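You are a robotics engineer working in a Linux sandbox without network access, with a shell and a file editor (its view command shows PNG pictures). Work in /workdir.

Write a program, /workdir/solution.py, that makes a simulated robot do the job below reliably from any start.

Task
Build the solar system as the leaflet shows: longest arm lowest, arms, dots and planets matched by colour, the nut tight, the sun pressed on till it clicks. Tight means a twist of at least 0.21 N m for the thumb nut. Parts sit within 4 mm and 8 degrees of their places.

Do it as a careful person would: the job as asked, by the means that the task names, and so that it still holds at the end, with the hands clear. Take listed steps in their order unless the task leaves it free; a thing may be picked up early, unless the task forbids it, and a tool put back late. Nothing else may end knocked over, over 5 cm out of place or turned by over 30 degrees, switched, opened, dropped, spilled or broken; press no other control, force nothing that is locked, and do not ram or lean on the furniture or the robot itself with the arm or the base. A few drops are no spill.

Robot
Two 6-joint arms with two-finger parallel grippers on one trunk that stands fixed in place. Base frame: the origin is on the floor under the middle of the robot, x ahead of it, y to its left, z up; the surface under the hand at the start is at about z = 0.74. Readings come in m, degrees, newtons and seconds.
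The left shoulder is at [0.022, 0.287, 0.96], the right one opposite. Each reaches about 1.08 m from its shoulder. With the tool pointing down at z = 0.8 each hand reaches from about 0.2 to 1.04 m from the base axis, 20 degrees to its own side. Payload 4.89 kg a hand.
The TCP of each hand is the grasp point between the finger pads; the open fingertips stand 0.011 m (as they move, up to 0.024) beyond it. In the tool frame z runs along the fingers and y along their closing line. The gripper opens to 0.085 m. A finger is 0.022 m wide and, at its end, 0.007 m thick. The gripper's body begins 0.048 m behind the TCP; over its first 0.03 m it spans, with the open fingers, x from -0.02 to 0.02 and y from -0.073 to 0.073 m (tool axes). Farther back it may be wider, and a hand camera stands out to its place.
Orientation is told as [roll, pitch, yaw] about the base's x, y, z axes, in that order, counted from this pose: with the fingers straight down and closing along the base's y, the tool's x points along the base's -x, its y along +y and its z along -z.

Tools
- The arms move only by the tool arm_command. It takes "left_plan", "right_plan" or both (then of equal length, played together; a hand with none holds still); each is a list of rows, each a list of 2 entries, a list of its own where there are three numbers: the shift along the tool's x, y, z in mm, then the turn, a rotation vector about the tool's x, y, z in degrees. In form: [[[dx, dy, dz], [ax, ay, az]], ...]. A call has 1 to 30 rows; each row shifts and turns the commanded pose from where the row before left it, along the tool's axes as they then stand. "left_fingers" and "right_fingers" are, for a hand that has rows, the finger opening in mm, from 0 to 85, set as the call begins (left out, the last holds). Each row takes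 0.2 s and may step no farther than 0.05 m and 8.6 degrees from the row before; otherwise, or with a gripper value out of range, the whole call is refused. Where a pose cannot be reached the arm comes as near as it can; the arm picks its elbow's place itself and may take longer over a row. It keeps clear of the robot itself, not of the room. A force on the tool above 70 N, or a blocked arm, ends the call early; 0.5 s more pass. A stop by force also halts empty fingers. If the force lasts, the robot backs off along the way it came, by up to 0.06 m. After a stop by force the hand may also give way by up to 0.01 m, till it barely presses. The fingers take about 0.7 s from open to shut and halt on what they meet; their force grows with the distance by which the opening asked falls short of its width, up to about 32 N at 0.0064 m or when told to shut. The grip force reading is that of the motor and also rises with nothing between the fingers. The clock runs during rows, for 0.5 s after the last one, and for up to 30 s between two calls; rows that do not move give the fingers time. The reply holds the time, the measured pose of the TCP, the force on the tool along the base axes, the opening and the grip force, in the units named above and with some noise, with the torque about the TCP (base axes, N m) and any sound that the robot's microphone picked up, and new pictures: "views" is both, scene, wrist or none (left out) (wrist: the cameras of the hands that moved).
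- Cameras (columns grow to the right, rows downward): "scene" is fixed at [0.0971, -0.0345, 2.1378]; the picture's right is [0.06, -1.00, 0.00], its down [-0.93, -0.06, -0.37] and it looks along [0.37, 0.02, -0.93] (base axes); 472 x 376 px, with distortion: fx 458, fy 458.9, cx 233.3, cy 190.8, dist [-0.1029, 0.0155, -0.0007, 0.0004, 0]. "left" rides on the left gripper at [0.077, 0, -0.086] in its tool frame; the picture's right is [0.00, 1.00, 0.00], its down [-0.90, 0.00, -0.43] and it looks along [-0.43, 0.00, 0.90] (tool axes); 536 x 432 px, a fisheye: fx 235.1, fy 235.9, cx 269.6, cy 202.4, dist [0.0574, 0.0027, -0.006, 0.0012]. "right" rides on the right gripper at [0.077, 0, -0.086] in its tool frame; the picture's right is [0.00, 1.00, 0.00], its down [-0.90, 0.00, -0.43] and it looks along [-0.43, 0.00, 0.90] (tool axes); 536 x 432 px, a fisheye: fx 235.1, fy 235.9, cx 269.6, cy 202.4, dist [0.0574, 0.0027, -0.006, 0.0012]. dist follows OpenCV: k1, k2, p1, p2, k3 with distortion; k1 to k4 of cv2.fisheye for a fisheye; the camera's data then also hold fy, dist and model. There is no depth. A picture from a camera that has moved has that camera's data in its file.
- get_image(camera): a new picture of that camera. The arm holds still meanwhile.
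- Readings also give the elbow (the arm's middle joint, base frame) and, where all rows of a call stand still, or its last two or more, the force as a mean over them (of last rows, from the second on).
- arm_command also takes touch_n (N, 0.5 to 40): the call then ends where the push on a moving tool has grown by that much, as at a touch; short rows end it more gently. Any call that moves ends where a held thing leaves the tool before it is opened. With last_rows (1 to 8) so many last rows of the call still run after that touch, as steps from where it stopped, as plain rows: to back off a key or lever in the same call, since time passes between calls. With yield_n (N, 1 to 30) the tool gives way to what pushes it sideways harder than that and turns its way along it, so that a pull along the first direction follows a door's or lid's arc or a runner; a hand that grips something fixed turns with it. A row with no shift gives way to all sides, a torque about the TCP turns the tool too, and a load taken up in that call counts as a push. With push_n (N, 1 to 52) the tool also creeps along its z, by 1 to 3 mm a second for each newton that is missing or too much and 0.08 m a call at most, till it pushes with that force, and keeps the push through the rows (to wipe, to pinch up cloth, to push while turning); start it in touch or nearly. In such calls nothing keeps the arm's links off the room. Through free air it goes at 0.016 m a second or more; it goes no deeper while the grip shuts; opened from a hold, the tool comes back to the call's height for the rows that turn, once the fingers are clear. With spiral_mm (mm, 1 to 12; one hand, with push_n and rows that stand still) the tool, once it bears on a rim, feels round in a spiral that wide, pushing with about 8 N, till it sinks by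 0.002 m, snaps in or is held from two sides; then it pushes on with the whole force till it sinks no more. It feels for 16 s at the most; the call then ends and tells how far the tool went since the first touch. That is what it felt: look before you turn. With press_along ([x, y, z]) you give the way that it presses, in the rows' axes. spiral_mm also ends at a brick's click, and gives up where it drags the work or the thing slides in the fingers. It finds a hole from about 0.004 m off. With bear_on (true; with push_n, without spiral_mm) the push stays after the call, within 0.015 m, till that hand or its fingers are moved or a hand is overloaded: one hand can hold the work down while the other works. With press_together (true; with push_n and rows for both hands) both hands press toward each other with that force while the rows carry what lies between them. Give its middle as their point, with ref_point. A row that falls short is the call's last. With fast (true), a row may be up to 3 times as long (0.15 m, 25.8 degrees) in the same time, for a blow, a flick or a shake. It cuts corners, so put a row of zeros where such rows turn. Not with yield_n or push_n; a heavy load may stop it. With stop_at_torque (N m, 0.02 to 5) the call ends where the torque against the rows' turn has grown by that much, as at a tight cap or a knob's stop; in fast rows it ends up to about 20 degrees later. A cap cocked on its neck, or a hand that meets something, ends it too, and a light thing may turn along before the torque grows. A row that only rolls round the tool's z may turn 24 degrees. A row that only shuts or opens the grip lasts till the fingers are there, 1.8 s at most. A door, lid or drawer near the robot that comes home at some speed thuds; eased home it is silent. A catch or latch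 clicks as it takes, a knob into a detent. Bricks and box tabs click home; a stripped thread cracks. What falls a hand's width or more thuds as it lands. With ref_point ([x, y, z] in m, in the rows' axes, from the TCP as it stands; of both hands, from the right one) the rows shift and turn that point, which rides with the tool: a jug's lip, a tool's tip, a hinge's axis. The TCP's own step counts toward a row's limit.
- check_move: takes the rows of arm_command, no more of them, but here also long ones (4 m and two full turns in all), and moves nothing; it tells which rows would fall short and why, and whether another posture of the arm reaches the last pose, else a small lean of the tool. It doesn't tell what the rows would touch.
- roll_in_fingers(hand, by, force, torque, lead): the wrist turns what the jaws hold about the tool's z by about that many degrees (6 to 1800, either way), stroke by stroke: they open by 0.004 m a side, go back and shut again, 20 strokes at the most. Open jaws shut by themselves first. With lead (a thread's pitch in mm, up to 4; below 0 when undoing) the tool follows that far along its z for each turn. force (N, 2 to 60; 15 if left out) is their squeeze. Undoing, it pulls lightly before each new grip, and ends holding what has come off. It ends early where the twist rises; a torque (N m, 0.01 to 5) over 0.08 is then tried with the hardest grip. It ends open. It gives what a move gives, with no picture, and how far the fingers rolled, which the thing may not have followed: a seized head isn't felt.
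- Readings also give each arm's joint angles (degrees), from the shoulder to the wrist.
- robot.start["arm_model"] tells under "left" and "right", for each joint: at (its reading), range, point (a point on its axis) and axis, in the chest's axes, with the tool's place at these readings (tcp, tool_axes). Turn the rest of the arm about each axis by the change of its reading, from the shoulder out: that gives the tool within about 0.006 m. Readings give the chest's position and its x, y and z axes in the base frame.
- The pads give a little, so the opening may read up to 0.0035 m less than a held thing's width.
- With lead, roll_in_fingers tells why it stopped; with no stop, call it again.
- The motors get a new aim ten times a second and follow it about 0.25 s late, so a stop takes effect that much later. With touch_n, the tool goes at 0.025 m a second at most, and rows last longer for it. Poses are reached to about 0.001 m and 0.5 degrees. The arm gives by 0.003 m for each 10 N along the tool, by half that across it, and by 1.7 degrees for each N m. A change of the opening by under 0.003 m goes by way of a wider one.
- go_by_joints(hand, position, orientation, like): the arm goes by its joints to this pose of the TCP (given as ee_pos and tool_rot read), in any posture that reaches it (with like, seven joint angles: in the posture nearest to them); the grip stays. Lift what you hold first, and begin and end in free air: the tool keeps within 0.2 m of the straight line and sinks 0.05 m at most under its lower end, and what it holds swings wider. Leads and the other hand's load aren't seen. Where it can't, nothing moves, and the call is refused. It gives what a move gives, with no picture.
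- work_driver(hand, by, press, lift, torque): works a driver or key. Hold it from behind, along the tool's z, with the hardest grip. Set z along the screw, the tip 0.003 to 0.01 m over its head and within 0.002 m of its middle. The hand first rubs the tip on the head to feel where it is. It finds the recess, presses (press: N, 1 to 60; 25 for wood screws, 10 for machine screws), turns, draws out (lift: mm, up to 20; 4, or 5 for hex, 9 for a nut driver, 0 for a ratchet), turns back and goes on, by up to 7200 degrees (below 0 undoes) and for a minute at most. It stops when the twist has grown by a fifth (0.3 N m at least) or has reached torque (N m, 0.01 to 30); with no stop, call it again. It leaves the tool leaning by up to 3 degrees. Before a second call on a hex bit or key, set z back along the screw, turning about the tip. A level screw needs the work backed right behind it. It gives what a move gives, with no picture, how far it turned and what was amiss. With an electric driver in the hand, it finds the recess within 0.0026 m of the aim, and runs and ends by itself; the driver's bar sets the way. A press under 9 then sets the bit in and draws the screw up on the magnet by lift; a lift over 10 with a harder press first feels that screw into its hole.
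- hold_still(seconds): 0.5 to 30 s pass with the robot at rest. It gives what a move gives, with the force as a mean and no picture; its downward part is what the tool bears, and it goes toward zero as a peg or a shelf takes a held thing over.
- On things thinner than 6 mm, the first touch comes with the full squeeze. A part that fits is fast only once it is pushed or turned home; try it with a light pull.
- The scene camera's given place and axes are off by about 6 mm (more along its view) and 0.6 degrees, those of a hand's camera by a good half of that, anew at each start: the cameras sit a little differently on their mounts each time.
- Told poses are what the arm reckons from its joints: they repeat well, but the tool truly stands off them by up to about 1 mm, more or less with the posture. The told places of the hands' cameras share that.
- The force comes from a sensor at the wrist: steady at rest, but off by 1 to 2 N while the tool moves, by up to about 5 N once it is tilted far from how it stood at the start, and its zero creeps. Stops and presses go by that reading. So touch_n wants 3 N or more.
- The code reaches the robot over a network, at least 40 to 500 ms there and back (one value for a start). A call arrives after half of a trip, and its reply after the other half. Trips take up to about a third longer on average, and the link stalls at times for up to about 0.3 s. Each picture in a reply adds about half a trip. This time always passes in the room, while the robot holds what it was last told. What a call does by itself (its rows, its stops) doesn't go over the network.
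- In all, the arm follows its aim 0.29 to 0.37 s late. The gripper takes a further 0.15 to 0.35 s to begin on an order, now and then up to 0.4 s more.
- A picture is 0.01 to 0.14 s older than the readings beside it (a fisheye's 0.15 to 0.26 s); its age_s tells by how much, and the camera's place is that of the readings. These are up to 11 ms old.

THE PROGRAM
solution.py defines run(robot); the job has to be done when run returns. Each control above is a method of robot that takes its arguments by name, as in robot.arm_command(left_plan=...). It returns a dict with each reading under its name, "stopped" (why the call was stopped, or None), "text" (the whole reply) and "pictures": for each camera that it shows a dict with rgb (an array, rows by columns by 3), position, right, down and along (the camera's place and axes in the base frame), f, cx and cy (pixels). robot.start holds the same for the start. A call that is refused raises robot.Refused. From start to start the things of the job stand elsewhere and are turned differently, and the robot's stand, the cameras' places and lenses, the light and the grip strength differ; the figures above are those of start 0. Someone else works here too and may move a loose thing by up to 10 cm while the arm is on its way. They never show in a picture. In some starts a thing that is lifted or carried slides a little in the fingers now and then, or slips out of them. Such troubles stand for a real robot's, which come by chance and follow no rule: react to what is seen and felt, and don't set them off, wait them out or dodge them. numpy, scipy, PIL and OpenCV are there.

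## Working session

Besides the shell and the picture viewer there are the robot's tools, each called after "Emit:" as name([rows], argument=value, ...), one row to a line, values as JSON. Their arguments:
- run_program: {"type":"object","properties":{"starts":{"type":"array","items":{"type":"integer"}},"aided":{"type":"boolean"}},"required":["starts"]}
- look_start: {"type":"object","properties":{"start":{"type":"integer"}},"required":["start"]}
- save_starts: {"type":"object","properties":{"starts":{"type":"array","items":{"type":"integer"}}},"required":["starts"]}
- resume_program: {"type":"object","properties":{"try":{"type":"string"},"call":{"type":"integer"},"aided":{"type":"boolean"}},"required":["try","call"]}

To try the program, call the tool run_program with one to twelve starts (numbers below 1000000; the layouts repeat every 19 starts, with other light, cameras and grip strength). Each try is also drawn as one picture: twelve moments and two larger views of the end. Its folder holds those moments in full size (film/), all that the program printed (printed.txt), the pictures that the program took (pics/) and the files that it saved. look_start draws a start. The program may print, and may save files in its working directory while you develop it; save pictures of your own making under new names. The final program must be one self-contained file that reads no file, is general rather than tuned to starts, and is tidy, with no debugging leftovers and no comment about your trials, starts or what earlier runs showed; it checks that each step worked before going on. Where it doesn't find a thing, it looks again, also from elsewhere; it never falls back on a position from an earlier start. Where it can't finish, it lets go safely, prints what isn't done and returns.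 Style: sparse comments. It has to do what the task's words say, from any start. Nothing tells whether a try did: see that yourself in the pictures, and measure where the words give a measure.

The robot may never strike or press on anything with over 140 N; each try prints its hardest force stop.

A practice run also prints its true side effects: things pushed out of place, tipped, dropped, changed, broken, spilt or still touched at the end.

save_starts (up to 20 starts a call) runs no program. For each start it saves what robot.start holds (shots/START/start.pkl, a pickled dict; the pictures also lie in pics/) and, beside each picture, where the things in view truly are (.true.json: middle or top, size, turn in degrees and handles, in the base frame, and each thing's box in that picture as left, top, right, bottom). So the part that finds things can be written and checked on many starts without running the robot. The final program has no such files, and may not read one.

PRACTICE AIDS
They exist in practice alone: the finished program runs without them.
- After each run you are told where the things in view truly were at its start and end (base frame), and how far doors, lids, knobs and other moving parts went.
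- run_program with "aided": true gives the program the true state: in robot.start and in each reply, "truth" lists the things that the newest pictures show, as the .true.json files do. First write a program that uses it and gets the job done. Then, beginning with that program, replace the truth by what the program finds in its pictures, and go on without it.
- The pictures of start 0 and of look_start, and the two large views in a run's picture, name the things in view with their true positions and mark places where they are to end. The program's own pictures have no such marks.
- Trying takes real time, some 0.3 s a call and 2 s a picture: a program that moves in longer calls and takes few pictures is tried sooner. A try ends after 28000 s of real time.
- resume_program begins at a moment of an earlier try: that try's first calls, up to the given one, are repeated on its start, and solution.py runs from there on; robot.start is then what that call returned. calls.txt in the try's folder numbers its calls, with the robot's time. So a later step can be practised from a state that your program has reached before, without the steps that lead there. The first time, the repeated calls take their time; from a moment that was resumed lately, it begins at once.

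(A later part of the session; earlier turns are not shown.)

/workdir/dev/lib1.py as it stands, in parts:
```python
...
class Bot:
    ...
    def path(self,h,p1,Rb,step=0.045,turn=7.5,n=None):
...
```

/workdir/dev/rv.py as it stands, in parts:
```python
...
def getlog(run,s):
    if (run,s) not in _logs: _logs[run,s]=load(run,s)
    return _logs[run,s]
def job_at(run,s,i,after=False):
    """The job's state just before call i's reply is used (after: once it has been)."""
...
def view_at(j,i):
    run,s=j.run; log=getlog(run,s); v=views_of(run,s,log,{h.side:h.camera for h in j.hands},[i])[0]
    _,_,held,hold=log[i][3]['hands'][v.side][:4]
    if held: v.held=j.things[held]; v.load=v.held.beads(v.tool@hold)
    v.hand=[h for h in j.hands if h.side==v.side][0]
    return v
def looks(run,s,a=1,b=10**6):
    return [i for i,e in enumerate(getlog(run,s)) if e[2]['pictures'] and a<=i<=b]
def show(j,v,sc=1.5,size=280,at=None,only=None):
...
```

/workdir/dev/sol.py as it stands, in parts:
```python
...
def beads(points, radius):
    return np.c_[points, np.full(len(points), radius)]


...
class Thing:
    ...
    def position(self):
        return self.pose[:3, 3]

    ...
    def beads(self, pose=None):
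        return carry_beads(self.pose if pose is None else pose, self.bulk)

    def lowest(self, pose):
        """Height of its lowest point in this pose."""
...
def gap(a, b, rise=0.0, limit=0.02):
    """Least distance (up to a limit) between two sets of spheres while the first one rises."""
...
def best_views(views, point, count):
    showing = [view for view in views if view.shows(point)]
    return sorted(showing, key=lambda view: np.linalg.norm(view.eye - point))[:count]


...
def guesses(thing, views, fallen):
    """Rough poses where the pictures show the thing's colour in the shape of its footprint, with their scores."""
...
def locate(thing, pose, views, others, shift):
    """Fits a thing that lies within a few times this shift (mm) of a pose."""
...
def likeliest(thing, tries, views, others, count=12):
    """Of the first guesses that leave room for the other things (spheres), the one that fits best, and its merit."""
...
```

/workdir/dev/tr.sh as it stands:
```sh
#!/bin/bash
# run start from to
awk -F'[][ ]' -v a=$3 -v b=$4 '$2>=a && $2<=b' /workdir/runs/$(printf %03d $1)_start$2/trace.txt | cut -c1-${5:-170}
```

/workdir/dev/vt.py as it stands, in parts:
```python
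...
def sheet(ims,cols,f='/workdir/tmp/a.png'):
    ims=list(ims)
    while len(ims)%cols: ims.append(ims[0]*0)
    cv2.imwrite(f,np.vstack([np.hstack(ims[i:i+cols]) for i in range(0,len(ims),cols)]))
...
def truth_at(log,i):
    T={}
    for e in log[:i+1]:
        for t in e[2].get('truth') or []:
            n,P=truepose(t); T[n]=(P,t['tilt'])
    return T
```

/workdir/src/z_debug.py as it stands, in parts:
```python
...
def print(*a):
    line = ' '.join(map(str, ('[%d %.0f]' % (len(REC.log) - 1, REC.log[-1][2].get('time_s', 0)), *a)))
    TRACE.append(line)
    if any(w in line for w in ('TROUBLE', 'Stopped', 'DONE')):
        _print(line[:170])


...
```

Emit:
run_program(starts=[112,107,110,97,99,108,109,113], aided=true)

```text
start 112: the program ran to its end; ended at 3310 s after 1323 calls; force stops 0; side effects: solar earth on the floor; picture: runs/013_start112/film.png
truly, at the start (base frame, m): solar system base middle [0.57, 0.062, 0.818], turned -154.0 degrees; purple planet arm middle [0.635, 0.292, 0.806], turned 88.0 degrees; model neptune middle [0.843, -0.164, 0.755], turned 127.0 degrees; teal planet arm middle [0.503, 0.309, 0.8], turned 82.0 degrees; model uranus middle [0.855, -0.432, 0.755], turned -19.0 degrees; yellow planet arm middle [0.82, 0.389, 0.794], turned 104.0 degrees; model saturn middle [0.718, -0.097, 0.758], turned -164.0 degrees; planet ring middle [0.577, -0.345, 0.757], turned -81.0 degrees; orange planet arm middle [0.569, 0.298, 0.788], turned 91.0 degrees; model jupiter middle [0.738, -0.175, 0.761], turned -44.0 degrees; red planet arm middle [0.769, 0.221, 0.782], turned 106.0 degrees; model mars middle [0.875, -0.068, 0.75], turned 115.0 degrees; blue planet arm middle [0.508, -0.238, 0.776],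 turned -95.0 degrees; model earth middle [0.456, -0.27, 0.752], turned -112.0 degrees; white planet arm middle [0.573, -0.226, 0.77], turned -98.0 degrees; model venus middle [0.62, -0.142, 0.752], turned -150.0 degrees
truly, at the end (base frame, m): solar system base middle [0.57, 0.062, 0.818], turned -154.0 degrees; purple planet arm middle [0.497, 0.027, 0.828], turned -154.0 degrees; model neptune middle [0.416, -0.012, 0.9], turned 142.0 degrees; teal planet arm middle [0.643, 0.037, 0.828], turned -19.0 degrees; model uranus middle [0.725, 0.009, 0.887], turned 22.0 degrees; yellow planet arm middle [0.543, 0.123, 0.838], turned 116.0 degrees; model saturn middle [0.616, 0.284, 0.758], turned -132.0 degrees; planet ring middle [0.577, -0.345, 0.757], turned -81.0 degrees; orange planet arm middle [0.551, 0.008, 0.847], turned -109.0 degrees; model jupiter middle [0.738, -0.175, 0.761], turned -45.0 degrees; red planet arm middle [0.661, 0.127, 0.763], turned 40.0 degrees; model mars middle [0.875, -0.068, 0.75], turned 115.0 degrees; blue planet arm middle [0.534, 0.072, 0.851], turned 161.0 degrees; model earth middle [0.23, -0.377, 0.012], turned 47.0 degrees; white planet arm middle [0.582, 0.033, 0.856], turned -64.0 degrees; model venus middle [0.598, -0.005, 0.885], turned 155.0 degrees
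[106 251] TROUBLE (made) dropping yellow arm [0.81 0.33 0.81]
[108 254] TROUBLE yellow arm slipped out of the fingers
[204 475] TROUBLE (made) dropping red arm [0.65 0.11 0.99]
[206 478] TROUBLE red arm slipped out of the fingers
[231 518] TROUBLE red arm is not in sight
[257 583] TROUBLE red arm is not in sight
[283 642] TROUBLE red arm is not in sight
[309 703] TROUBLE red arm is not in sight
[335 765] TROUBLE red arm is not in sight
[335 765] TROUBLE SKIP red arm too many tries
[345 808] TROUBLE (made) dropping blue arm [ 0.49 -0.2   0.81]
[347 811] TROUBLE blue arm slipped out of the fingers
[405 959] TROUBLE (made) dropping white arm [ 0.6  -0.21  0.81]
[407 963] TROUBLE white arm slipped out of the fingers
[493 1169] TROUBLE earth is not in sight
[522 1216] TROUBLE earth is not in sight
[548 1288] TROUBLE earth is not in sight
[574 1361] TROUBLE earth is not in sight
[600 1430] TROUBLE earth is not in sight
[626 1500] TROUBLE earth is not in sight
[652 1570] TROUBLE SKIP earth too many tries
[663 1624] TROUBLE (made) dropping venus [ 0.6  -0.03  0.99]
[665 1627] TROUBLE venus slipped out of the fingers
[701 1723] TROUBLE the fingers met something above venus
[740 1826] TROUBLE the fingers met something above venus
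[825 2046] TROUBLE (made) dropping mercury [ 0.77 -0.19  0.99]
[827 2049] TROUBLE mercury slipped out of the fingers
[873 2165] TROUBLE mercury is not in sight
[904 2254] TROUBLE mercury is not in sight
[933 2306] TROUBLE no way to take hold of mercury
[959 2378] TROUBLE no way to take hold of mercury
[959 2378] TROUBLE SKIP mercury too many tries
[986 2467] TROUBLE (made) dropping uranus [ 0.85 -0.44  0.8 ]
[988 2470] TROUBLE uranus slipped out of the fingers
[1048 2626] TROUBLE uranus is not seen at its place
[1094 2747] TROUBLE uranus does not find its seat
[1117 2798] TROUBLE uranus is not seen at its place
[1193 2990] TROUBLE saturn is not seen at its place
[1238 3108] TROUBLE saturn does not find its seat
[1250 3136] TROUBLE saturn does not find its seat
[1299 3258] TROUBLE saturn does not find its seat
[1311 3287] TROUBLE saturn does not find its seat
[1311 3287] TROUBLE SKIP saturn too many tries
[1323 3310] DONE

start 107: the program ran to its end; ended at 2773 s after 1158 calls; force stops 0; side effects: none; picture: runs/013_start107/film.png
truly, at the start (base frame, m): solar system base middle [0.681, 0.032, 0.818], turned 94.0 degrees; purple planet arm middle [0.627, 0.411, 0.806], turned 95.0 degrees; model neptune middle [0.843, -0.008, 0.755], turned -17.0 degrees; teal planet arm middle [0.49, 0.4, 0.8], turned 73.0 degrees; model uranus middle [0.833, 0.106, 0.755], turned -30.0 degrees; yellow planet arm middle [0.85, 0.316, 0.794], turned 156.0 degrees; model saturn middle [0.828, -0.122, 0.758], turned -14.0 degrees; planet ring middle [0.555, -0.348, 0.757], turned -93.0 degrees; orange planet arm middle [0.569, 0.342, 0.788], turned 86.0 degrees; model jupiter middle [0.592, -0.441, 0.761], turned -50.0 degrees; red planet arm middle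 [0.63, 0.18, 0.782], turned -151.0 degrees; model mars middle [0.767, -0.393, 0.76], turned 25.0 degrees; blue planet arm middle [0.626, -0.146, 0.776], turned 81.0 degrees; model earth middle [0.557, -0.28, 0.752], turned 108.0 degrees; white planet arm middle [0.491, -0.208, 0.77], turned -90.0 degrees; model venus middle [0.848, -0.345, 0.752], turned 45.0 degrees
truly, at the end (base frame, m): solar system base middle [0.681, 0.032, 0.818], turned 94.0 degrees; purple planet arm middle [0.675, 0.113, 0.828], turned 94.0 degrees; model neptune middle [0.667, 0.203, 0.899], turned -2.0 degrees; teal planet arm middle [0.632, -0.027, 0.83], turned -131.0 degrees; model uranus middle [0.578, -0.093, 0.89], turned 15.0 degrees; yellow planet arm middle [0.745, 0.034, 0.84], turned 4.0 degrees; model saturn middle [0.536, 0.247, 0.758], turned -44.0 degrees; planet ring middle [0.555, -0.348, 0.757], turned -93.0 degrees; orange planet arm middle [0.64, 0.065, 0.851], turned 140.0 degrees; model jupiter middle [0.592, -0.441, 0.761], turned -50.0 degrees; red planet arm middle [0.685, -0.016, 0.85], turned -86.0 degrees; model mars middle [0.691, -0.073, 0.889], turned 25.0 degrees; blue planet arm middle [0.707, 0.061, 0.859], turned 49.0 degrees; model earth middle [0.74, 0.097, 0.895], turned 61.0 degrees; white planet arm middle [0.65, 0.029, 0.867], turned -176.0 degrees; model venus middle [0.609, 0.025, 0.896], turned 124.0 degrees
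[80 199] TROUBLE (made) dropping purple arm [0.68 0.02 0.97]
[82 202] TROUBLE purple arm slipped out of the fingers
[142 338] TROUBLE (made) dropping teal arm [0.49 0.32 0.81]
[144 342] TROUBLE teal arm slipped out of the fingers
[342 844] TROUBLE (made) dropping nut [ 0.52 -0.06  0.82]
[344 848] TROUBLE nut slipped out of the fingers
[401 992] TROUBLE nut is not in sight
[431 1051] TROUBLE nut is not in sight
[466 1119] TROUBLE nut is not in sight
[499 1186] TROUBLE SKIP nut too many tries
[513 1221] TROUBLE the fingers shut to 0 mm on mars
[605 1431] TROUBLE venus is not seen at its place
[662 1559] TROUBLE venus is not seen at its place
[718 1685] TROUBLE venus is not seen at its place
[815 1936] TROUBLE venus is not seen at its place
[815 1936] TROUBLE SKIP venus too many tries
[826 1968] TROUBLE (made) dropping mercury [ 0.8  -0.06  0.99]
[828 1972] TROUBLE mercury slipped out of the fingers
[857 2028] TROUBLE no way to take hold of mercury
[883 2090] TROUBLE no way to take hold of mercury
[909 2153] TROUBLE no way to take hold of mercury
[935 2206] TROUBLE no way to take hold of mercury
[961 2272] TROUBLE no way to take hold of mercury
[961 2272] TROUBLE SKIP mercury too many tries
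[1027 2450] TROUBLE saturn is not seen at its place
[1072 2570] TROUBLE saturn does not find its seat
[1085 2606] TROUBLE saturn does not find its seat
[1134 2715] TROUBLE saturn does not find its seat
[1146 2747] TROUBLE saturn does not find its seat
[1146 2747] TROUBLE SKIP saturn too many tries
[1158 2773] DONE

start 110: the program ran to its end; ended at 1727 s after 661 calls; force stops 0; side effects: none; picture: runs/013_start110/film.png
truly, at the start (base frame, m): solar system base middle [0.549, -0.003, 0.818], turned 172.0 degrees; purple planet arm middle [0.503, 0.313, 0.806], turned 93.0 degrees; model neptune middle [0.574, -0.469, 0.755], turned -132.0 degrees; teal planet arm middle [0.427, 0.368, 0.8], turned 103.0 degrees; model uranus middle [0.676, -0.191, 0.755], turned 103.0 degrees; yellow planet arm middle [0.728, 0.237, 0.794], turned 50.0 degrees; model saturn middle [0.632, -0.365, 0.758], turned 127.0 degrees; planet ring middle [0.501, -0.4, 0.757], turned -106.0 degrees; orange planet arm middle [0.439, 0.15, 0.788], turned -14.0 degrees; model jupiter middle [0.516, -0.136, 0.761], turned -87.0 degrees; red planet arm middle [0.565, 0.223, 0.782], turned 93.0 degrees; model mars middle [0.756, -0.138, 0.75], turned -172.0 degrees; blue planet arm middle [0.367, -0.269, 0.776], turned -92.0 degrees; model earth middle [0.433, -0.133, 0.752], turned 94.0 degrees; white planet arm middle [0.462, -0.241, 0.77], turned -113.0 degrees; model venus middle [0.506, -0.468, 0.752], turned -33.0 degrees
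truly, at the end (base frame, m): solar system base middle [0.549, -0.003, 0.818], turned 172.0 degrees; purple planet arm middle [0.469, 0.009, 0.828], turned 172.0 degrees; model neptune middle [0.379, 0.021, 0.9], turned -102.0 degrees; teal planet arm middle [0.593, -0.06, 0.834], turned -53.0 degrees; model uranus middle [0.642, -0.126, 0.9], turned 12.0 degrees; yellow planet arm middle [0.557, 0.06, 0.84], turned 82.0 degrees; model saturn middle [0.567, 0.131, 0.903], turned 112.0 degrees; planet ring middle [0.567, 0.131, 0.902], turned -61.0 degrees; orange planet arm middle [0.506, -0.036, 0.846], turned -143.0 degrees; model jupiter middle [0.454, -0.074, 0.906], turned -73.0 degrees; red planet arm middle [0.594, -0.009, 0.852], turned -8.0 degrees; model mars middle [0.648, -0.016, 0.894], turned 172.0 degrees; blue planet arm middle [0.526, 0.027, 0.858], turned 127.0 degrees; model earth middle [0.499, 0.064, 0.896], turned 110.0 degrees; white planet arm middle [0.545, -0.032, 0.863], turned -98.0 degrees; model venus middle [0.539, -0.07, 0.896], turned 42.0 degrees
[87 223] TROUBLE (made) dropping teal arm [0.44 0.29 0.82]
[89 227] TROUBLE teal arm slipped out of the fingers
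[149 378] TROUBLE (made) dropping yellow arm [0.7  0.17 0.81]
[151 382] TROUBLE yellow arm slipped out of the fingers
[206 514] TROUBLE the fingers shut to 0 mm on yellow arm
[242 588] TROUBLE the fingers shut to 0 mm on yellow arm
[377 912] TROUBLE (made) dropping grey arm [ 0.39 -0.43  0.81]
[379 916] TROUBLE grey arm slipped out of the fingers
[660 1722] DONE

start 97: the program ran to its end; ended at 2564 s after 943 calls; force stops 0; side effects: solar ring on the floor; picture: runs/013_start97/film.png
truly, at the start (base frame, m): solar system base middle [0.697, 0.028, 0.818], turned 113.0 degrees; purple planet arm middle [0.669, 0.316, 0.806], turned 95.0 degrees; model neptune middle [0.728, -0.126, 0.755], turned -56.0 degrees; teal planet arm middle [0.531, 0.247, 0.8], turned 69.0 degrees; model uranus middle [0.914, -0.147, 0.755], turned -31.0 degrees; yellow planet arm middle [0.833, 0.224, 0.794], turned -51.0 degrees; model saturn middle [0.824, -0.141, 0.758], turned -8.0 degrees; planet ring middle [0.651, -0.43, 0.757], turned -107.0 degrees; orange planet arm middle [0.615, 0.3, 0.788], turned 90.0 degrees; model jupiter middle [0.906, 0.031, 0.761], turned -137.0 degrees; red planet arm middle [0.73, 0.287, 0.782], turned 83.0 degrees; model mars middle [0.86, -0.2, 0.75], turned 151.0 degrees; blue planet arm middle [0.551, -0.164, 0.776], turned -91.0 degrees; model earth middle [0.602, -0.143, 0.752], turned 157.0 degrees; white planet arm middle [0.66, -0.144, 0.77], turned -89.0 degrees; model venus middle [0.826, -0.502, 0.752], turned -140.0 degrees
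truly, at the end (base frame, m): solar system base middle [0.697, 0.028, 0.818], turned 113.0 degrees; purple planet arm middle [0.666, 0.103, 0.828], turned 113.0 degrees; model neptune middle [0.63, 0.187, 0.9], turned -86.0 degrees; teal planet arm middle [0.67, -0.039, 0.834], turned -112.0 degrees; model uranus middle [0.64, -0.114, 0.9], turned 44.0 degrees; yellow planet arm middle [0.756, 0.053, 0.84], turned 23.0 degrees; model saturn middle [0.823, 0.082, 0.903], turned 37.0 degrees; orange planet arm middle [0.647, 0.048, 0.846], turned 158.0 degrees; model jupiter middle [0.589, 0.072, 0.906], turned -74.0 degrees; red planet arm middle [0.716, -0.014, 0.852], turned -67.0 degrees; model mars middle [0.737, -0.063, 0.894], turned 166.0 degrees; blue planet arm middle [0.711, 0.063, 0.858], turned 68.0 degrees; model earth middle [0.729, 0.105, 0.896], turned 74.0 degrees; white planet arm middle [0.67, 0.017, 0.863], turned -157.0 degrees; model venus middle [0.635, 0.002, 0.896], turned -126.0 degrees; grey planet arm middle [0.717, 0.02, 0.869], turned -23.0 degrees
[64 177] TROUBLE (made) dropping purple arm [0.69 0.23 0.82]
[66 181] TROUBLE purple arm slipped out of the fingers
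[142 381] TROUBLE (made) dropping white arm [ 0.68 -0.11  0.81]
[144 384] TROUBLE white arm slipped out of the fingers
[242 640] TROUBLE (made) dropping orange arm [0.6  0.25 0.81]
[244 644] TROUBLE orange arm slipped out of the fingers
[302 792] TROUBLE (made) dropping red arm [0.73 0.24 0.82]
[304 796] TROUBLE red arm slipped out of the fingers
[392 1028] TROUBLE white arm is not in sight
[526 1559] TROUBLE (made) dropping earth [0.73 0.11 0.99]
[528 1562] TROUBLE earth slipped out of the fingers
[582 1684] TROUBLE (made) dropping mercury [ 0.77 -0.48  0.82]
[584 1688] TROUBLE mercury slipped out of the fingers
[701 1966] TROUBLE (made) dropping jupiter [0.9  0.02 0.98]
[703 1970] TROUBLE jupiter slipped out of the fingers
[782 2163] TROUBLE (made) dropping ring [ 0.65 -0.43  0.94]
[784 2167] TROUBLE ring slipped out of the fingers
[810 2217] TROUBLE ring is not in sight
[836 2281] TROUBLE ring is not in sight
[862 2348] TROUBLE ring is not in sight
[888 2411] TROUBLE ring is not in sight
[914 2474] TROUBLE ring is not in sight
[914 2474] TROUBLE SKIP ring too many tries
[942 2558] DONE

start 99: the program ran to its end; ended at 2442 s after 898 calls; force stops 0; side effects: none; picture: runs/013_start99/film.png
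truly, at the start (base frame, m): solar system base middle [0.801, 0.129, 0.818], turned 156.0 degrees; purple planet arm middle [0.726, 0.405, 0.806], turned 83.0 degrees; model neptune middle [0.778, -0.151, 0.755], turned -94.0 degrees; teal planet arm middle [0.618, 0.157, 0.8], turned -68.0 degrees; model uranus middle [0.908, -0.054, 0.755], turned 27.0 degrees; yellow planet arm middle [0.887, 0.393, 0.794], turned 105.0 degrees; model saturn middle [0.865, -0.125, 0.758], turned 7.0 degrees; planet ring middle [0.724, -0.338, 0.757], turned -107.0 degrees; orange planet arm middle [0.633, 0.368, 0.788], turned 57.0 degrees; model jupiter middle [0.922, -0.196, 0.761], turned 38.0 degrees; red planet arm middle [0.791, 0.375, 0.782], turned 84.0 degrees; model mars middle [0.963, -0.098, 0.75], turned -125.0 degrees; blue planet arm middle [0.587, -0.181, 0.776], turned 141.0 degrees; model earth middle [0.929, -0.386, 0.752], turned 174.0 degrees; white planet arm middle [0.718, -0.152, 0.77], turned -83.0 degrees; model venus middle [0.727, -0.41, 0.752], turned -130.0 degrees
truly, at the end (base frame, m): solar system base middle [0.801, 0.129, 0.818], turned 156.0 degrees; purple planet arm middle [0.726, 0.162, 0.828], turned 157.0 degrees; model neptune middle [0.778, -0.151, 0.755], turned -94.0 degrees; teal planet arm middle [0.83, 0.061, 0.832], turned -68.0 degrees; model uranus middle [0.908, -0.054, 0.755], turned 27.0 degrees; yellow planet arm middle [0.829, 0.186, 0.841], turned 65.0 degrees; model saturn middle [0.865, -0.125, 0.758], turned 7.0 degrees; planet ring middle [0.724, -0.338, 0.757], turned -106.0 degrees; orange planet arm middle [0.73, 0.205, 0.76], turned -71.0 degrees; model jupiter middle [0.922, -0.196, 0.761], turned 38.0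 degrees; red planet arm middle [0.844, 0.11, 0.838], turned -24.0 degrees; model mars middle [0.649, 0.376, 0.75], turned 34.0 degrees; blue planet arm middle [0.719, -0.335, 0.751], turned -121.0 degrees; model earth middle [0.929, -0.386, 0.752], turned 174.0 degrees; white planet arm middle [0.79, 0.101, 0.84], turned -114.0 degrees; model venus middle [0.772, 0.064, 0.872], turned 116.0 degrees
[127 372] TROUBLE (made) dropping orange arm [0.64 0.29 0.99]
[129 376] TROUBLE orange arm slipped out of the fingers
[157 451] TROUBLE no way to take hold of orange arm
[190 532] TROUBLE no way to take hold of orange arm
[223 615] TROUBLE no way to take hold of orange arm
[254 690] TROUBLE no way to take hold of orange arm
[282 751] TROUBLE SKIP orange arm too many tries
[315 853] TROUBLE (made) dropping blue arm [ 0.62 -0.21  0.93]
[317 858] TROUBLE blue arm slipped out of the fingers
[343 916] TROUBLE no way to take hold of blue arm
[369 985] TROUBLE no way to take hold of blue arm
[395 1044] TROUBLE no way to take hold of blue arm
[421 1103] TROUBLE no way to take hold of blue arm
[447 1163] TROUBLE no way to take hold of blue arm
[447 1163] TROUBLE SKIP blue arm too many tries
[503 1326] TROUBLE mars does not find its seat
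[516 1365] TROUBLE mars does not find its seat
[566 1509] TROUBLE mars does not find its seat
[578 1546] TROUBLE mars does not find its seat
[628 1679] TROUBLE mars does not find its seat
[628 1679] TROUBLE SKIP mars too many tries
[669 1794] TROUBLE venus is not seen at its place
[756 2051] TROUBLE (made) dropping mercury [0.85 0.06 0.99]
[758 2055] TROUBLE mercury slipped out of the fingers
[784 2115] TROUBLE mercury is not in sight
[817 2233] TROUBLE mercury is not in sight
[845 2296] TROUBLE no way to take hold of mercury
[871 2369] TROUBLE no way to take hold of mercury
[897 2432] TROUBLE no way to take hold of mercury
[897 2432] TROUBLE SKIP mercury too many tries
[898 2442] DONE

start 108: the program ran to its end; ended at 2588 s after 919 calls; force stops 0; side effects: none; picture: runs/013_start108/film.png
truly, at the start (base frame, m): solar system base middle [0.715, 0.15, 0.818], turned -90.0 degrees; purple planet arm middle [0.72, 0.482, 0.806], turned 82.0 degrees; model neptune middle [0.883, -0.142, 0.765], turned 42.0 degrees; teal planet arm middle [0.545, 0.303, 0.8], turned 102.0 degrees; model uranus middle [0.583, 0.105, 0.755], turned 101.0 degrees; yellow planet arm middle [0.85, 0.413, 0.794], turned -123.0 degrees; model saturn middle [0.929, -0.257, 0.759], turned 161.0 degrees; planet ring middle [0.667, -0.276, 0.757], turned -63.0 degrees; orange planet arm middle [0.626, 0.404, 0.788], turned 94.0 degrees; model jupiter middle [0.662, 0.028, 0.761], turned -85.0 degrees; red planet arm middle [0.714, 0.307, 0.782], turned 51.0 degrees; model mars middle [0.688, -0.271, 0.769], turned -157.0 degrees; blue planet arm middle [0.542, -0.113, 0.776], turned -110.0 degrees; model earth middle [0.822, -0.01, 0.752], turned -8.0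 degrees; white planet arm middle [0.7, -0.063, 0.77], turned -87.0 degrees; model venus middle [0.598, -0.297, 0.752], turned 2.0 degrees
truly, at the end (base frame, m): solar system base middle [0.715, 0.15, 0.818], turned -90.0 degrees; purple planet arm middle [0.716, 0.069, 0.828], turned -90.0 degrees; model neptune middle [0.717, -0.022, 0.9], turned 124.0 degrees; teal planet arm middle [0.765, 0.202, 0.834], turned 46.0 degrees; model uranus middle [0.822, 0.26, 0.9], turned -5.0 degrees; yellow planet arm middle [0.652, 0.149, 0.84], turned -179.0 degrees; model saturn middle [0.928, -0.236, 0.759], turned 136.0 degrees; planet ring middle [0.667, -0.276, 0.757], turned -63.0 degrees; orange planet arm middle [0.753, 0.111, 0.846], turned -46.0 degrees; model jupiter middle [0.798, 0.065, 0.906], turned 175.0 degrees; red planet arm middle [0.714, 0.195, 0.852], turned 92.0 degrees; model mars middle [0.712, 0.25, 0.894], turned -159.0 degrees; blue planet arm middle [0.689, 0.123, 0.858], turned -135.0 degrees; model earth middle [0.655, 0.091, 0.896], turned -174.0 degrees; white planet arm middle [0.745, 0.149, 0.863], turned 0.0 degrees; model venus middle [0.783, 0.149, 0.896], turned 110.0 degrees
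[80 214] TROUBLE (made) dropping purple arm [0.71 0.41 0.82]
[82 218] TROUBLE purple arm slipped out of the fingers
[205 562] TROUBLE (made) dropping red arm [0.71 0.15 0.97]
[207 566] TROUBLE red arm slipped out of the fingers
[266 703] TROUBLE (made) dropping blue arm [ 0.54 -0.06  0.81]
[268 707] TROUBLE blue arm slipped out of the fingers
[368 970] TROUBLE (made) dropping nut [ 0.7  -0.03  0.99]
[370 973] TROUBLE nut slipped out of the fingers
[700 2050] TROUBLE (made) dropping saturn [ 0.93 -0.25  0.8 ]
[702 2054] TROUBLE saturn slipped out of the fingers
[735 2130] TROUBLE saturn is not in sight
[768 2210] TROUBLE saturn is not in sight
[801 2293] TROUBLE saturn is not in sight
[834 2371] TROUBLE saturn is not in sight
[867 2450] TROUBLE SKIP saturn too many tries
[918 2582] DONE

start 109: the program ran to its end; ended at 2108 s after 773 calls; force stops 0; side effects: none; picture: runs/013_start109/film.png
truly, at the start (base frame, m): solar system base middle [0.649, 0.088, 0.818], turned -58.0 degrees; purple planet arm middle [0.718, 0.357, 0.806], turned 95.0 degrees; model neptune middle [0.974, -0.189, 0.755], turned -124.0 degrees; teal planet arm middle [0.597, 0.337, 0.8], turned 96.0 degrees; model uranus middle [0.679, -0.163, 0.755], turned -6.0 degrees; yellow planet arm middle [0.921, 0.23, 0.794], turned -43.0 degrees; model saturn middle [0.879, -0.198, 0.758], turned 147.0 degrees; planet ring middle [0.763, -0.414, 0.757], turned -92.0 degrees; orange planet arm middle [0.665, 0.299, 0.788], turned 90.0 degrees; model jupiter middle [0.934, -0.105, 0.761], turned -164.0 degrees; red planet arm middle [0.792, 0.287, 0.782], turned 97.0 degrees; model mars middle [1.06, -0.355, 0.75], turned -97.0 degrees; blue planet arm middle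 [0.585, -0.213, 0.776], turned -103.0 degrees; model earth middle [0.706, -0.502, 0.752], turned 36.0 degrees; white planet arm middle [0.671, -0.28, 0.77], turned 120.0 degrees; model venus middle [0.77, -0.208, 0.752], turned 82.0 degrees
truly, at the end (base frame, m): solar system base middle [0.649, 0.088, 0.818], turned -58.0 degrees; purple planet arm middle [0.692, 0.019, 0.828], turned -58.0 degrees; model neptune middle [0.741, -0.057, 0.9], turned -94.0 degrees; teal planet arm middle [0.665, 0.158, 0.834], turned 77.0 degrees; model uranus middle [0.683, 0.238, 0.9], turned 54.0 degrees; yellow planet arm middle [0.596, 0.053, 0.84], turned -147.0 degrees; model saturn middle [0.535, 0.014, 0.903], turned -123.0 degrees; planet ring middle [0.535, 0.014, 0.902], turned -77.0 degrees; orange planet arm middle [0.702, 0.076, 0.846], turned -12.0 degrees; model jupiter middle [0.764, 0.063, 0.906], turned -176.0 degrees; red planet arm middle [0.625, 0.126, 0.852], turned 123.0 degrees; model mars middle [0.594, 0.172, 0.894], turned 164.0 degrees; blue planet arm middle [0.641, 0.051, 0.858], turned -103.0 degrees; model earth middle [0.631, 0.006, 0.896], turned 179.0 degrees; white planet arm middle [0.674, 0.104, 0.863], turned 33.0 degrees; model venus middle [0.706, 0.124, 0.896], turned 96.0 degrees
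[63 159] TROUBLE (made) dropping purple arm [0.72 0.27 0.82]
[65 163] TROUBLE purple arm slipped out of the fingers
[141 364] TROUBLE (made) dropping teal arm [0.62 0.26 0.81]
[143 368] TROUBLE teal arm slipped out of the fingers
[186 500] TROUBLE (made) dropping red arm [0.78 0.24 0.81]
[188 504] TROUBLE red arm slipped out of the fingers
[440 1306] TROUBLE mars does not find its seat
[487 1434] TROUBLE (made) dropping earth [ 0.71 -0.5   0.82]
[489 1437] TROUBLE earth slipped out of the fingers
[642 1784] TROUBLE jupiter slipped out of the fingers
[707 1943] TROUBLE jupiter does not find its seat
[772 2102] DONE

start 113: the program ran to its end; ended at 3474 s after 1377 calls; force stops 0; side effects: none; picture: runs/013_start113/film.png
truly, at the start (base frame, m): solar system base middle [0.546, -0.016, 0.818], turned 13.0 degrees; purple planet arm middle [0.565, 0.365, 0.806], turned 99.0 degrees; model neptune middle [0.772, -0.255, 0.755], turned -121.0 degrees; teal planet arm middle [0.391, 0.299, 0.8], turned 81.0 degrees; model uranus middle [0.765, -0.359, 0.755], turned 22.0 degrees; yellow planet arm middle [0.713, 0.349, 0.794], turned -5.0 degrees; model saturn middle [0.685, -0.257, 0.768], turned 167.0 degrees; planet ring middle [0.517, -0.431, 0.757], turned -95.0 degrees; orange planet arm middle [0.476, 0.289, 0.788], turned 94.0 degrees; model jupiter middle [0.418, -0.298, 0.762], turned 101.0 degrees; red planet arm middle [0.625, 0.175, 0.782], turned 45.0 degrees; model mars middle [0.518, -0.167, 0.75], turned 58.0 degrees; blue planet arm middle [0.378, -0.242, 0.776], turned 102.0 degrees; model earth middle [0.606, -0.305, 0.762], turned -11.0 degrees; white planet arm middle [0.453, -0.224, 0.77], turned -78.0 degrees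; model venus middle [0.586, -0.44, 0.752], turned 1.0 degrees
truly, at the end (base frame, m): solar system base middle [0.546, -0.016, 0.818], turned 13.0 degrees; purple planet arm middle [0.625, 0.002, 0.828], turned 13.0 degrees; model neptune middle [0.713, 0.022, 0.899], turned -150.0 degrees; teal planet arm middle [0.482, 0.024, 0.83], turned 148.0 degrees; model uranus middle [0.41, 0.069, 0.892], turned 52.0 degrees; yellow planet arm middle [0.558, -0.076, 0.843], turned -77.0 degrees; model saturn middle [0.42, -0.322, 0.758], turned -120.0 degrees; planet ring middle [0.517, -0.431, 0.757], turned -95.0 degrees; orange planet arm middle [0.572, 0.032, 0.846], turned 59.0 degrees; model jupiter middle [0.494, 0.196, 0.761], turned 17.0 degrees; red planet arm middle [0.5, -0.025, 0.851], turned -168.0 degrees; model mars middle [0.445, -0.035, 0.892], turned 118.0 degrees; blue planet arm middle [0.58, -0.036, 0.858], turned -32.0 degrees; model earth middle [0.623, -0.061, 0.893], turned 135.0 degrees; white planet arm middle [0.539, 0.014, 0.866], turned 103.0 degrees; model venus middle [0.53, 0.055, 0.895], turned 18.0 degrees
[205 575] TROUBLE (made) dropping white arm [ 0.45 -0.2   0.82]
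[207 579] TROUBLE white arm slipped out of the fingers
[266 722] TROUBLE (made) dropping grey arm [ 0.39 -0.39  0.81]
[268 727] TROUBLE grey arm slipped out of the fingers
[340 901] TROUBLE (made) dropping nut [ 0.54 -0.11  0.99]
[342 905] TROUBLE nut slipped out of the fingers
[372 984] TROUBLE no way to take hold of nut
[401 1048] TROUBLE no way to take hold of nut
[427 1108] TROUBLE no way to take hold of nut
[453 1168] TROUBLE no way to take hold of nut
[479 1231] TROUBLE no way to take hold of nut
[479 1231] TROUBLE SKIP nut too many tries
[495 1279] TROUBLE mars does not find its seat
[507 1311] TROUBLE mars does not find its seat
[569 1450] TROUBLE (made) dropping earth [ 0.61 -0.14  0.99]
[571 1453] TROUBLE earth slipped out of the fingers
[711 1824] TROUBLE venus is not seen at its place
[840 2171] TROUBLE venus does not find its seat
[872 2256] TROUBLE mercury does not find its seat
[884 2290] TROUBLE mercury does not find its seat
[920 2371] TROUBLE mercury is not in sight
[964 2465] TROUBLE mercury does not find its seat
[976 2498] TROUBLE mercury does not find its seat
[976 2498] TROUBLE SKIP mercury too many tries
[1037 2652] TROUBLE (made) dropping saturn [ 0.69 -0.26  0.84]
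[1039 2656] TROUBLE saturn slipped out of the fingers
[1095 2791] TROUBLE saturn is not seen at its place
[1153 2930] TROUBLE saturn is not seen at its place
[1198 3040] TROUBLE saturn does not find its seat
[1210 3071] TROUBLE saturn does not find its seat
[1210 3071] TROUBLE SKIP saturn too many tries
[1237 3136] TROUBLE jupiter does not find its seat
[1249 3171] TROUBLE jupiter does not find its seat
[1303 3300] TROUBLE jupiter does not find its seat
[1315 3333] TROUBLE jupiter does not find its seat
[1364 3445] TROUBLE jupiter does not find its seat
[1364 3445] TROUBLE SKIP jupiter too many tries
[1377 3474] DONE
```

```bash
cd /workdir && cat > tmp/t2.py <<'EOF'
import sys,glob; sys.path.insert(0,'dev')
from rv import *
ims=[]
for run,s,a,b,n in [(13,112,207,231,'red arm'),(13,99,130,157,'orange arm'),(13,99,318,343,'blue arm'),(13,108,703,735,'saturn'),(13,113,343,372,'nut'),(13,112,905,933,'mercury'),(13,107,829,857,'mercury'),(13,99,818,845,'mercury')]:
    L=looks(run,s,a,b); j=job_at(run,s,b,True); V=[view_at(j,i) for i in L]
    t=j.things[n]
    T=truth_at(getlog(run,s),L[-1]).get(n)
    print(s,n,len(V),'found',None if t.pose is None else (np.round(t.position,3).tolist(),t.axis),'true',T and (np.round(T[0][:3,3],3).tolist(),T[1]),'base',j.base.position)
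    at=t.beads()[:,:3].mean(0) if t.pose is not None else T[0][:3,3]
    big=t.kind=='arm'
    ims+=[show(j,v,1.3 if big else 2,200 if big else 130,at,[n]) for v in best_views(V,at,2)]
sheet(ims,4)
EOF
python3 tmp/t2.py
```

```text
112 red arm 12 found None true ([0.624, 0.096, 0.73], 90) base [0.57 0.06 0.74]
99 orange arm 13 found ([0.667, 0.241, 0.758], array([ 0.94,  0.29, -0.18])) true ([0.71, 0.255, 0.717], 104) base [0.8  0.13 0.74]
99 blue arm 12 found ([0.708, -0.285, 0.757], array([ 0.86, -0.51,  0.  ])) true ([0.738, -0.303, 0.73], 90) base [0.8  0.13 0.74]
108 saturn 14 found None true ([0.928, -0.236, 0.758], 43) base [0.71 0.15 0.74]
113 nut 14 found ([0.55, -0.086, 0.77], array([-0.7 ,  0.7 , -0.11])) true None base [ 0.55 -0.02  0.74]
112 mercury 12 found ([0.937, 0.029, 0.763], array([0., 0., 1.])) true None base [0.57 0.06 0.74]
107 mercury 12 found ([0.877, 0.099, 0.748], array([0., 0., 1.])) true None base [0.68 0.03 0.74]
99 mercury 12 found ([0.908, -0.222, 0.753], array([0., 0., 1.])) true None base [0.8  0.13 0.74]
```

View /workdir/tmp/a.png

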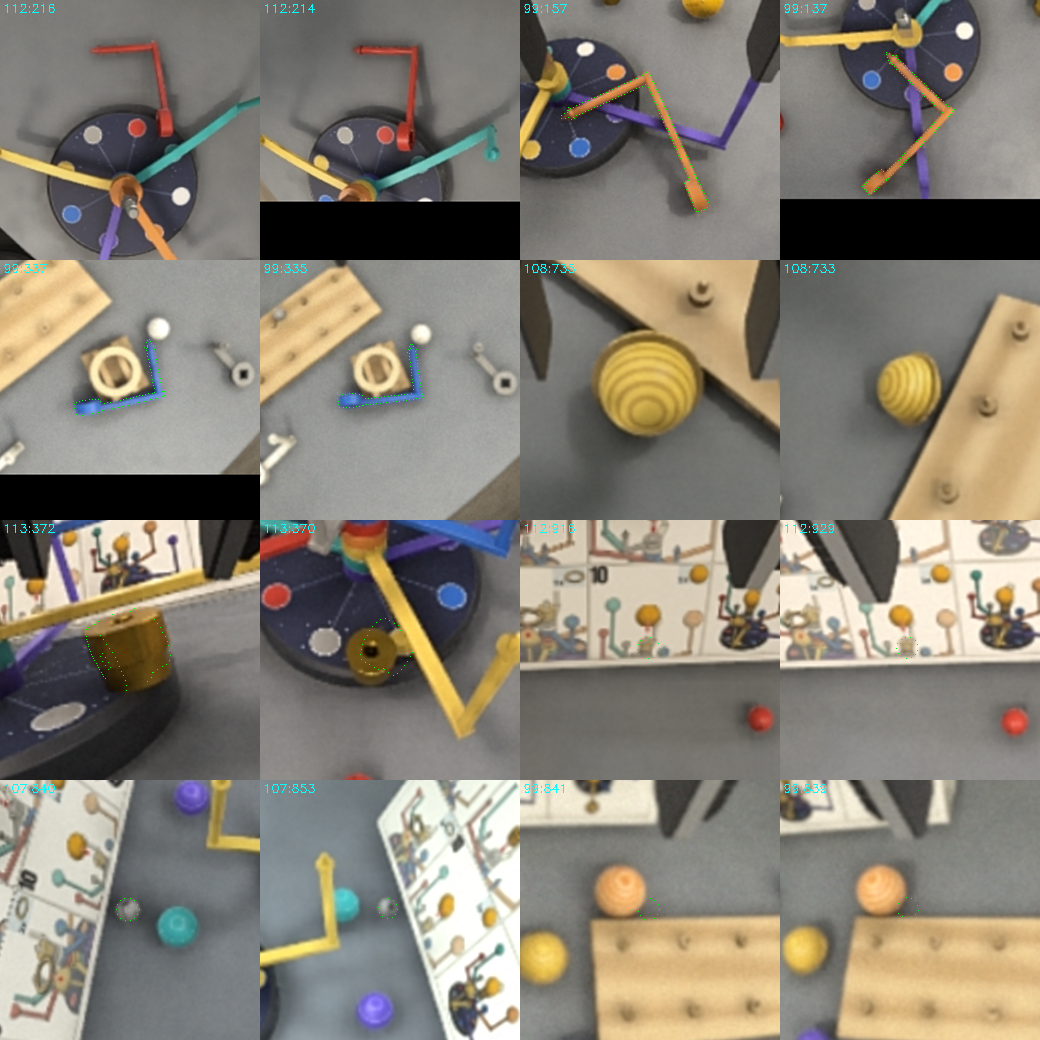

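```bash
cd /workdir && cat > tmp/t3.py <<'EOF'
import sys,glob; sys.path.insert(0,'dev')
from rv import *
run,s,a,b,n=13,108,703,735,'saturn'
L=looks(run,s,a,b); j=job_at(run,s,b,True); V=[view_at(j,i) for i in L]; t=j.things[n]
T=truth_at(getlog(run,s),L[-1]).get(n)[0]
G=guesses(t,V,True)
for p,sc in G[:5]: print(p[:3,3],sc,gap(t.beads(p),j.beads()))
near=best_views(V,T[:3,3],5); print([(v.i,round(np.linalg.norm(v.eye-T[:3,3]),2)) for v in near])
p,sh=locate(t,T,near,j.beads(),3); print(p,sh,t.lowest(p),gap(t.beads(p),j.beads()))
print(likeliest(t,G,V,j.beads()))
t.pose=p
sheet([show(j,v,4,80,T[:3,3],[n]) for v in near[:3]],3)
EOF
python3 tmp/t3.py
```

```text
[ 0.93 -0.24  0.76] 0.818292 0.0037317603057651447
[0.53 0.01 0.76] 0.46688026 -0.03423308485951726
[ 0.67 -0.28  0.76] 0.41242322 -0.011228850048328822
[0.8  0.16 0.76] 0.37889493 -0.016644701907581314
[1.12 0.2  0.76] 0.2910036 0.02
[(735, np.float64(0.19)), (733, np.float64(0.29)), (727, np.float64(0.42)), (725, np.float64(0.44)), (723, np.float64(0.54))]
[[ 0.87 -0.07  0.49  0.93]
 [-0.09  0.95  0.3  -0.24]
 [-0.49 -0.31  0.82  0.76]
 [ 0.    0.    0.    1.  ]] 0.8252909619112132 0.7383995448391576 0.005314114851343655
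(array([[ 0.87, -0.07,  0.49,  0.93],
       [-0.09,  0.95,  0.3 , -0.24],
       [-0.48, -0.31,  0.82,  0.76],
       [ 0.  ,  0.  ,  0.  ,  1.  ]]), np.float64(0.8284188531447358))
```

View /workdir/tmp/a.png

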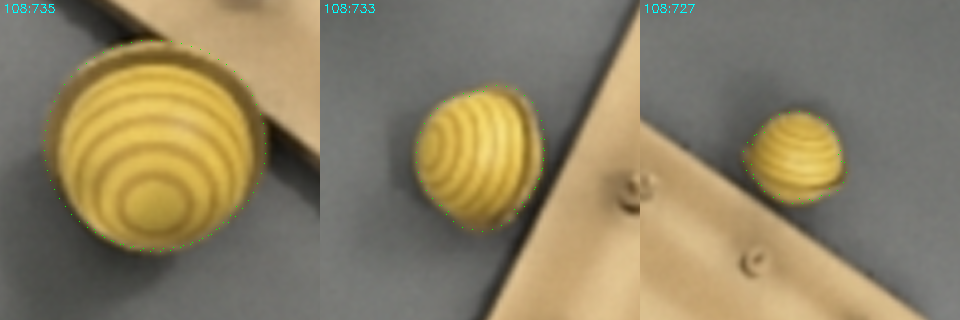

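```bash
cd /workdir && bash dev/tr.sh 13 108 703 770 150; bash dev/tr.sh 13 110 152 290 170; bash dev/tr.sh 13 107 344 402 170;  bash dev/tr.sh 13 107 499 514 170; bash dev/tr.sh 13 97 380 393 170
```

```text
[731 2115] on model? saturn 0.21 [-3.92 13.65 -9.74]
[733 2123] hole from above None 0.01
[735 2130] moved saturn 0.9689470775356261 (np.float64(0.0), 0.0)
[735 2130] on model? saturn 0.09 [0. 0. 0.]
[735 2130] TROUBLE saturn is not in sight
[764 2195] on model? saturn 0.18 [ 7.02 -7.18 -2.94]
[766 2203] hole from above None 0.0
[768 2210] moved saturn 0.895465357450359 (np.float64(0.0), 0.0)
[768 2210] on model? saturn 0.09 [0. 0. 0.]
[768 2210] TROUBLE saturn is not in sight
[179 436] on model? yellow arm 0.11 [ 0.55  2.12 78.47]
[184 461] pick yellow arm left aside cost 5.2 tilt 16 share 0.97 
[189 471]  hold yellow arm 0.93/0.96 [ 0.12  0.41 -0.08] [0.06 0.   0.02] 
[192 480]  hold yellow arm 0.91/0.92 [-0.2  -0.03  0.34] [-0.17 -0.   -0.05] 
[193 482] aside yellow arm [0.41 0.33 0.79] cost 2.1 tilt 30
[203 507] pick yellow arm left aside cost 0.7 tilt 19 share 0.71 
[206 514] TROUBLE the fingers shut to 0 mm on yellow arm
[239 580] pick yellow arm left aside cost 0.8 tilt 23 share 0.62 
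[242 588] TROUBLE the fingers shut to 0 mm on yellow arm
[275 652] pick yellow arm left mount cost 1.8 tilt 45 share 0.85 
[280 663]  hold yellow arm 0.84/0.85 [0.3  0.11 0.24] [ 0.05  0.   -0.05] 
[282 670]  hold yellow arm 0.79/0.80 [-0.17  0.31 -0.13] [ 0.25  0.   -0.25] 
[284 672]  hold yellow arm 0.75/0.79 [-0.02  0.2  -0.01] [-0.03 -0.    0.03] 
[285 674] mount yellow arm cost 0.9 tilt 45
[287 683]   slide 48.513621826062554 [546.7 -11.4] [0.4, 45.1, -108.5] [1.3 2.3 2.3] 
[288 689]   slide 4.913621826062586 [546.7 -11.4] [0.2, 45.3, -108.7] [ 1.1 -0.6  2.9] stopped in row 25 (left hand): the force on the tool changed by as much as was aske
[288 689]  down 0 left 0.4 [ 1.1 -0.6  2.9] [ 0.6  -0.16] [ 0.07 -0.1  -0.3 ]
[344 848] TROUBLE nut slipped out of the fingers
[373 907] on model? nut 0.1 [ 1.25  2.38 -0.98]
[377 920] moved nut 0.46897388417207253 (np.float64(0.0), 2.091309789151873e-06)
[377 920] on model? nut 0.09 [0. 0. 0.]
[379 929] on model? nut 0.37 [ 9.34 -4.56 38.14]
[379 929] gone [('nut', np.float64(0.58), False)]
[379 929] hole from above None 0.01
[381 935] on model? nut 0.37 [ 9.34 -4.56 38.14]
[381 935] gone [('nut', np.float64(0.57), False)]
[381 935] hole from above None 0.01
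[381 935] pick sun right aside cost 0.4 tilt -0 share 1.00 
[386 946]  hold sun 0.95/0.94 [-0.25  0.39 -0.19] [0. 0. 0.] 
[388 951]  hold sun 0.92/0.93 [0.   0.53 0.  ] [0. 0. 0.] 
[388 951] aside sun [ 0.62 -0.19  0.77] cost 1.7 tilt 0
[401 992] moved nut 0.5347654411866598 (np.float64(0.0), 1.7075472925031877e-06)
[401 992] on model? nut 0.09 [0. 0. 0.]
[401 992] TROUBLE nut is not in sight
[499 1186] moved nut 0.5001583398872319 (np.float64(0.0), 0.0)
[499 1186] on model? nut 0.09 [0. 0. 0.]
[499 1186] TROUBLE SKIP nut too many tries
[508 1206] hole from above None -0.04
[510 1213] hole from above None -0.01
[510 1213] pick mars right mount cost 2.0 tilt -0 share 0.98 
[513 1221] TROUBLE the fingers shut to 0 mm on mars
[381 997]  hold blue arm 0.73/0.72 [-0.07  0.64 -0.05] [ 0.04  0.   -0.06] 
[382 999] mount blue arm cost 0.9 tilt 35
[384 1009]   slide 12.311114261744803 [697.2  22. ] [0.4, 35.2, -92.2] [-0.6  0.1  1.7] 
[385 1011]   slide 4.511114261744775 [697.8  21.9] [0.5, 35.4, -92.1] [-2.1  0.2  9.2] 
[385 1011]  down 0 left 0.0 [-2.1  0.2  9.2] [1.17 0.64] [ 0.09 -0.25  0.06]
[388 1017]  seated blue arm 0.85 [0.53 0.71 0.05] [-0.01  0.22  0.03]
[392 1028] moved white arm 0.0 (np.float64(0.0), 0.0)
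[392 1028] on model? white arm 0.09 [  0.   0. -94.]
[392 1028] TROUBLE white arm is not in sight
```

```bash
cd /workdir && cat > tmp/t3.py <<'EOF'
import sys,glob; sys.path.insert(0,'dev')
from rv import *
ims=[]
for run,s,a,b,n in [(13,107,345,401,'nut'),(13,108,371,402,'nut')]:
    L=looks(run,s,a,b); j=job_at(run,s,b); V=[view_at(j,i) for i in L]; t=j.things[n]; print(t.pose)
    near=best_views(V,t.position,4)
    ims+=[show(j,v,4,64,t.position,[n]) for v in near]
sheet(ims,4)
for s,n,I in ((107,'mars',(500,508,510,511,512,513,540)),(97,'white arm',(200,380,388,392,420))):
    for i in I: print(s,n,i,truth_at(getlog(13,s),i)[n][0][:3,3].round(3).tolist(),truth_at(getlog(13,s),i)[n][1],job_at(13,s,i).things[n].pose is not None and job_at(13,s,i).things[n].position.round(3).tolist())
EOF
python3 tmp/t3.py; bash dev/tr.sh 13 108 371 470 150 | grep -v ' hold'; grep -h 'aside .* arm' runs/013*/trace.txt | awk '{print $NF}' | sort | uniq -c;  grep -h 'pick .* arm .* aside' runs/013*/trace.txt | wc -l
```

```text
[[-0.4  -0.22  0.89  0.52]
 [ 0.89  0.16  0.43 -0.07]
 [-0.24  0.96  0.13  0.75]
 [ 0.    0.    0.    1.  ]]
[[ 0.01  0.03  1.    0.63]
 [ 0.98 -0.21 -0.01  0.01]
 [ 0.21  0.98 -0.03  0.75]
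 [ 0.    0.    0.    1.  ]]
107 mars 500 [0.767, -0.393, 0.759] 0 [0.766, -0.393, 0.761]
107 mars 508 [0.767, -0.393, 0.759] 0 [0.766, -0.393, 0.761]
107 mars 510 [0.767, -0.393, 0.759] 0 [0.766, -0.393, 0.76]
107 mars 511 [0.767, -0.393, 0.759] 0 [0.767, -0.393, 0.759]
107 mars 512 [0.757, -0.348, 0.759] 0 [0.767, -0.393, 0.759]
107 mars 513 [0.757, -0.348, 0.759] 0 [0.767, -0.393, 0.759]
107 mars 540 [0.757, -0.348, 0.759] 0 [0.767, -0.393, 0.759]
97 white arm 200 [0.673, -0.327, 0.74] 0 [0.675, -0.325, 0.74]
97 white arm 380 [0.673, -0.327, 0.74] 0 [0.673, -0.327, 0.74]
97 white arm 388 [0.673, -0.327, 0.74] 0 [0.673, -0.327, 0.74]
97 white arm 392 [0.596, -0.335, 0.74] 0 [0.674, -0.327, 0.74]
97 white arm 420 [0.596, -0.335, 0.74] 0 False
[395 1023] on model? nut 0.16 [-6.02 -7.92 48.38]
[398 1036] hole from above None 0.01
[400 1042] on model? nut 0.09 [0. 0. 0.]
[400 1042] gone [('nut', np.float64(0.44), np.float64(0.005))]
[400 1042] hole from above None 0.03
[400 1042] pick jupiter left aside cost 0.6 tilt 20 share 1.00 
[408 1063] aside jupiter [0.61 0.34 0.77] cost 0.7 tilt 0
[416 1089] pick nut left aside cost 2.5 tilt -10 share 0.55 
[425 1111] aside nut [0.61 0.46 0.78] cost 2.3 tilt 0
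[433 1134] pick nut left mount cost 0.9 tilt 0 share 0.85 
[443 1156] mount nut cost 0.5 tilt -0
[444 1162]  nut left [0.41 0.04 7.8 ] [ 0.3  0.  -0.2] stopped in row 26 (left hand): the force on the tool changed by as much as was asked; the comma
[450 1241]  roll 1060.0  thud [-0.06  0.22  3.44]
[451 1305]  roll 900.0  thud [-0.16  0.62  1.14]
[452 1340]  roll 202.0 the twist at the wrist rose to the torque asked for thud [-0.16  0.62  0.74]
[461 1364]  seated nut 0.77 [-0.03  0.29  0.1 ] [ 0.77 -0.78 -0.01]
[464 1378] hole from above None -0.03
[466 1387] hole from above None -0.04
[466 1387] pick mars right mount cost 2.0 tilt 20 share 1.00 
     12 0
      1 30
17
```

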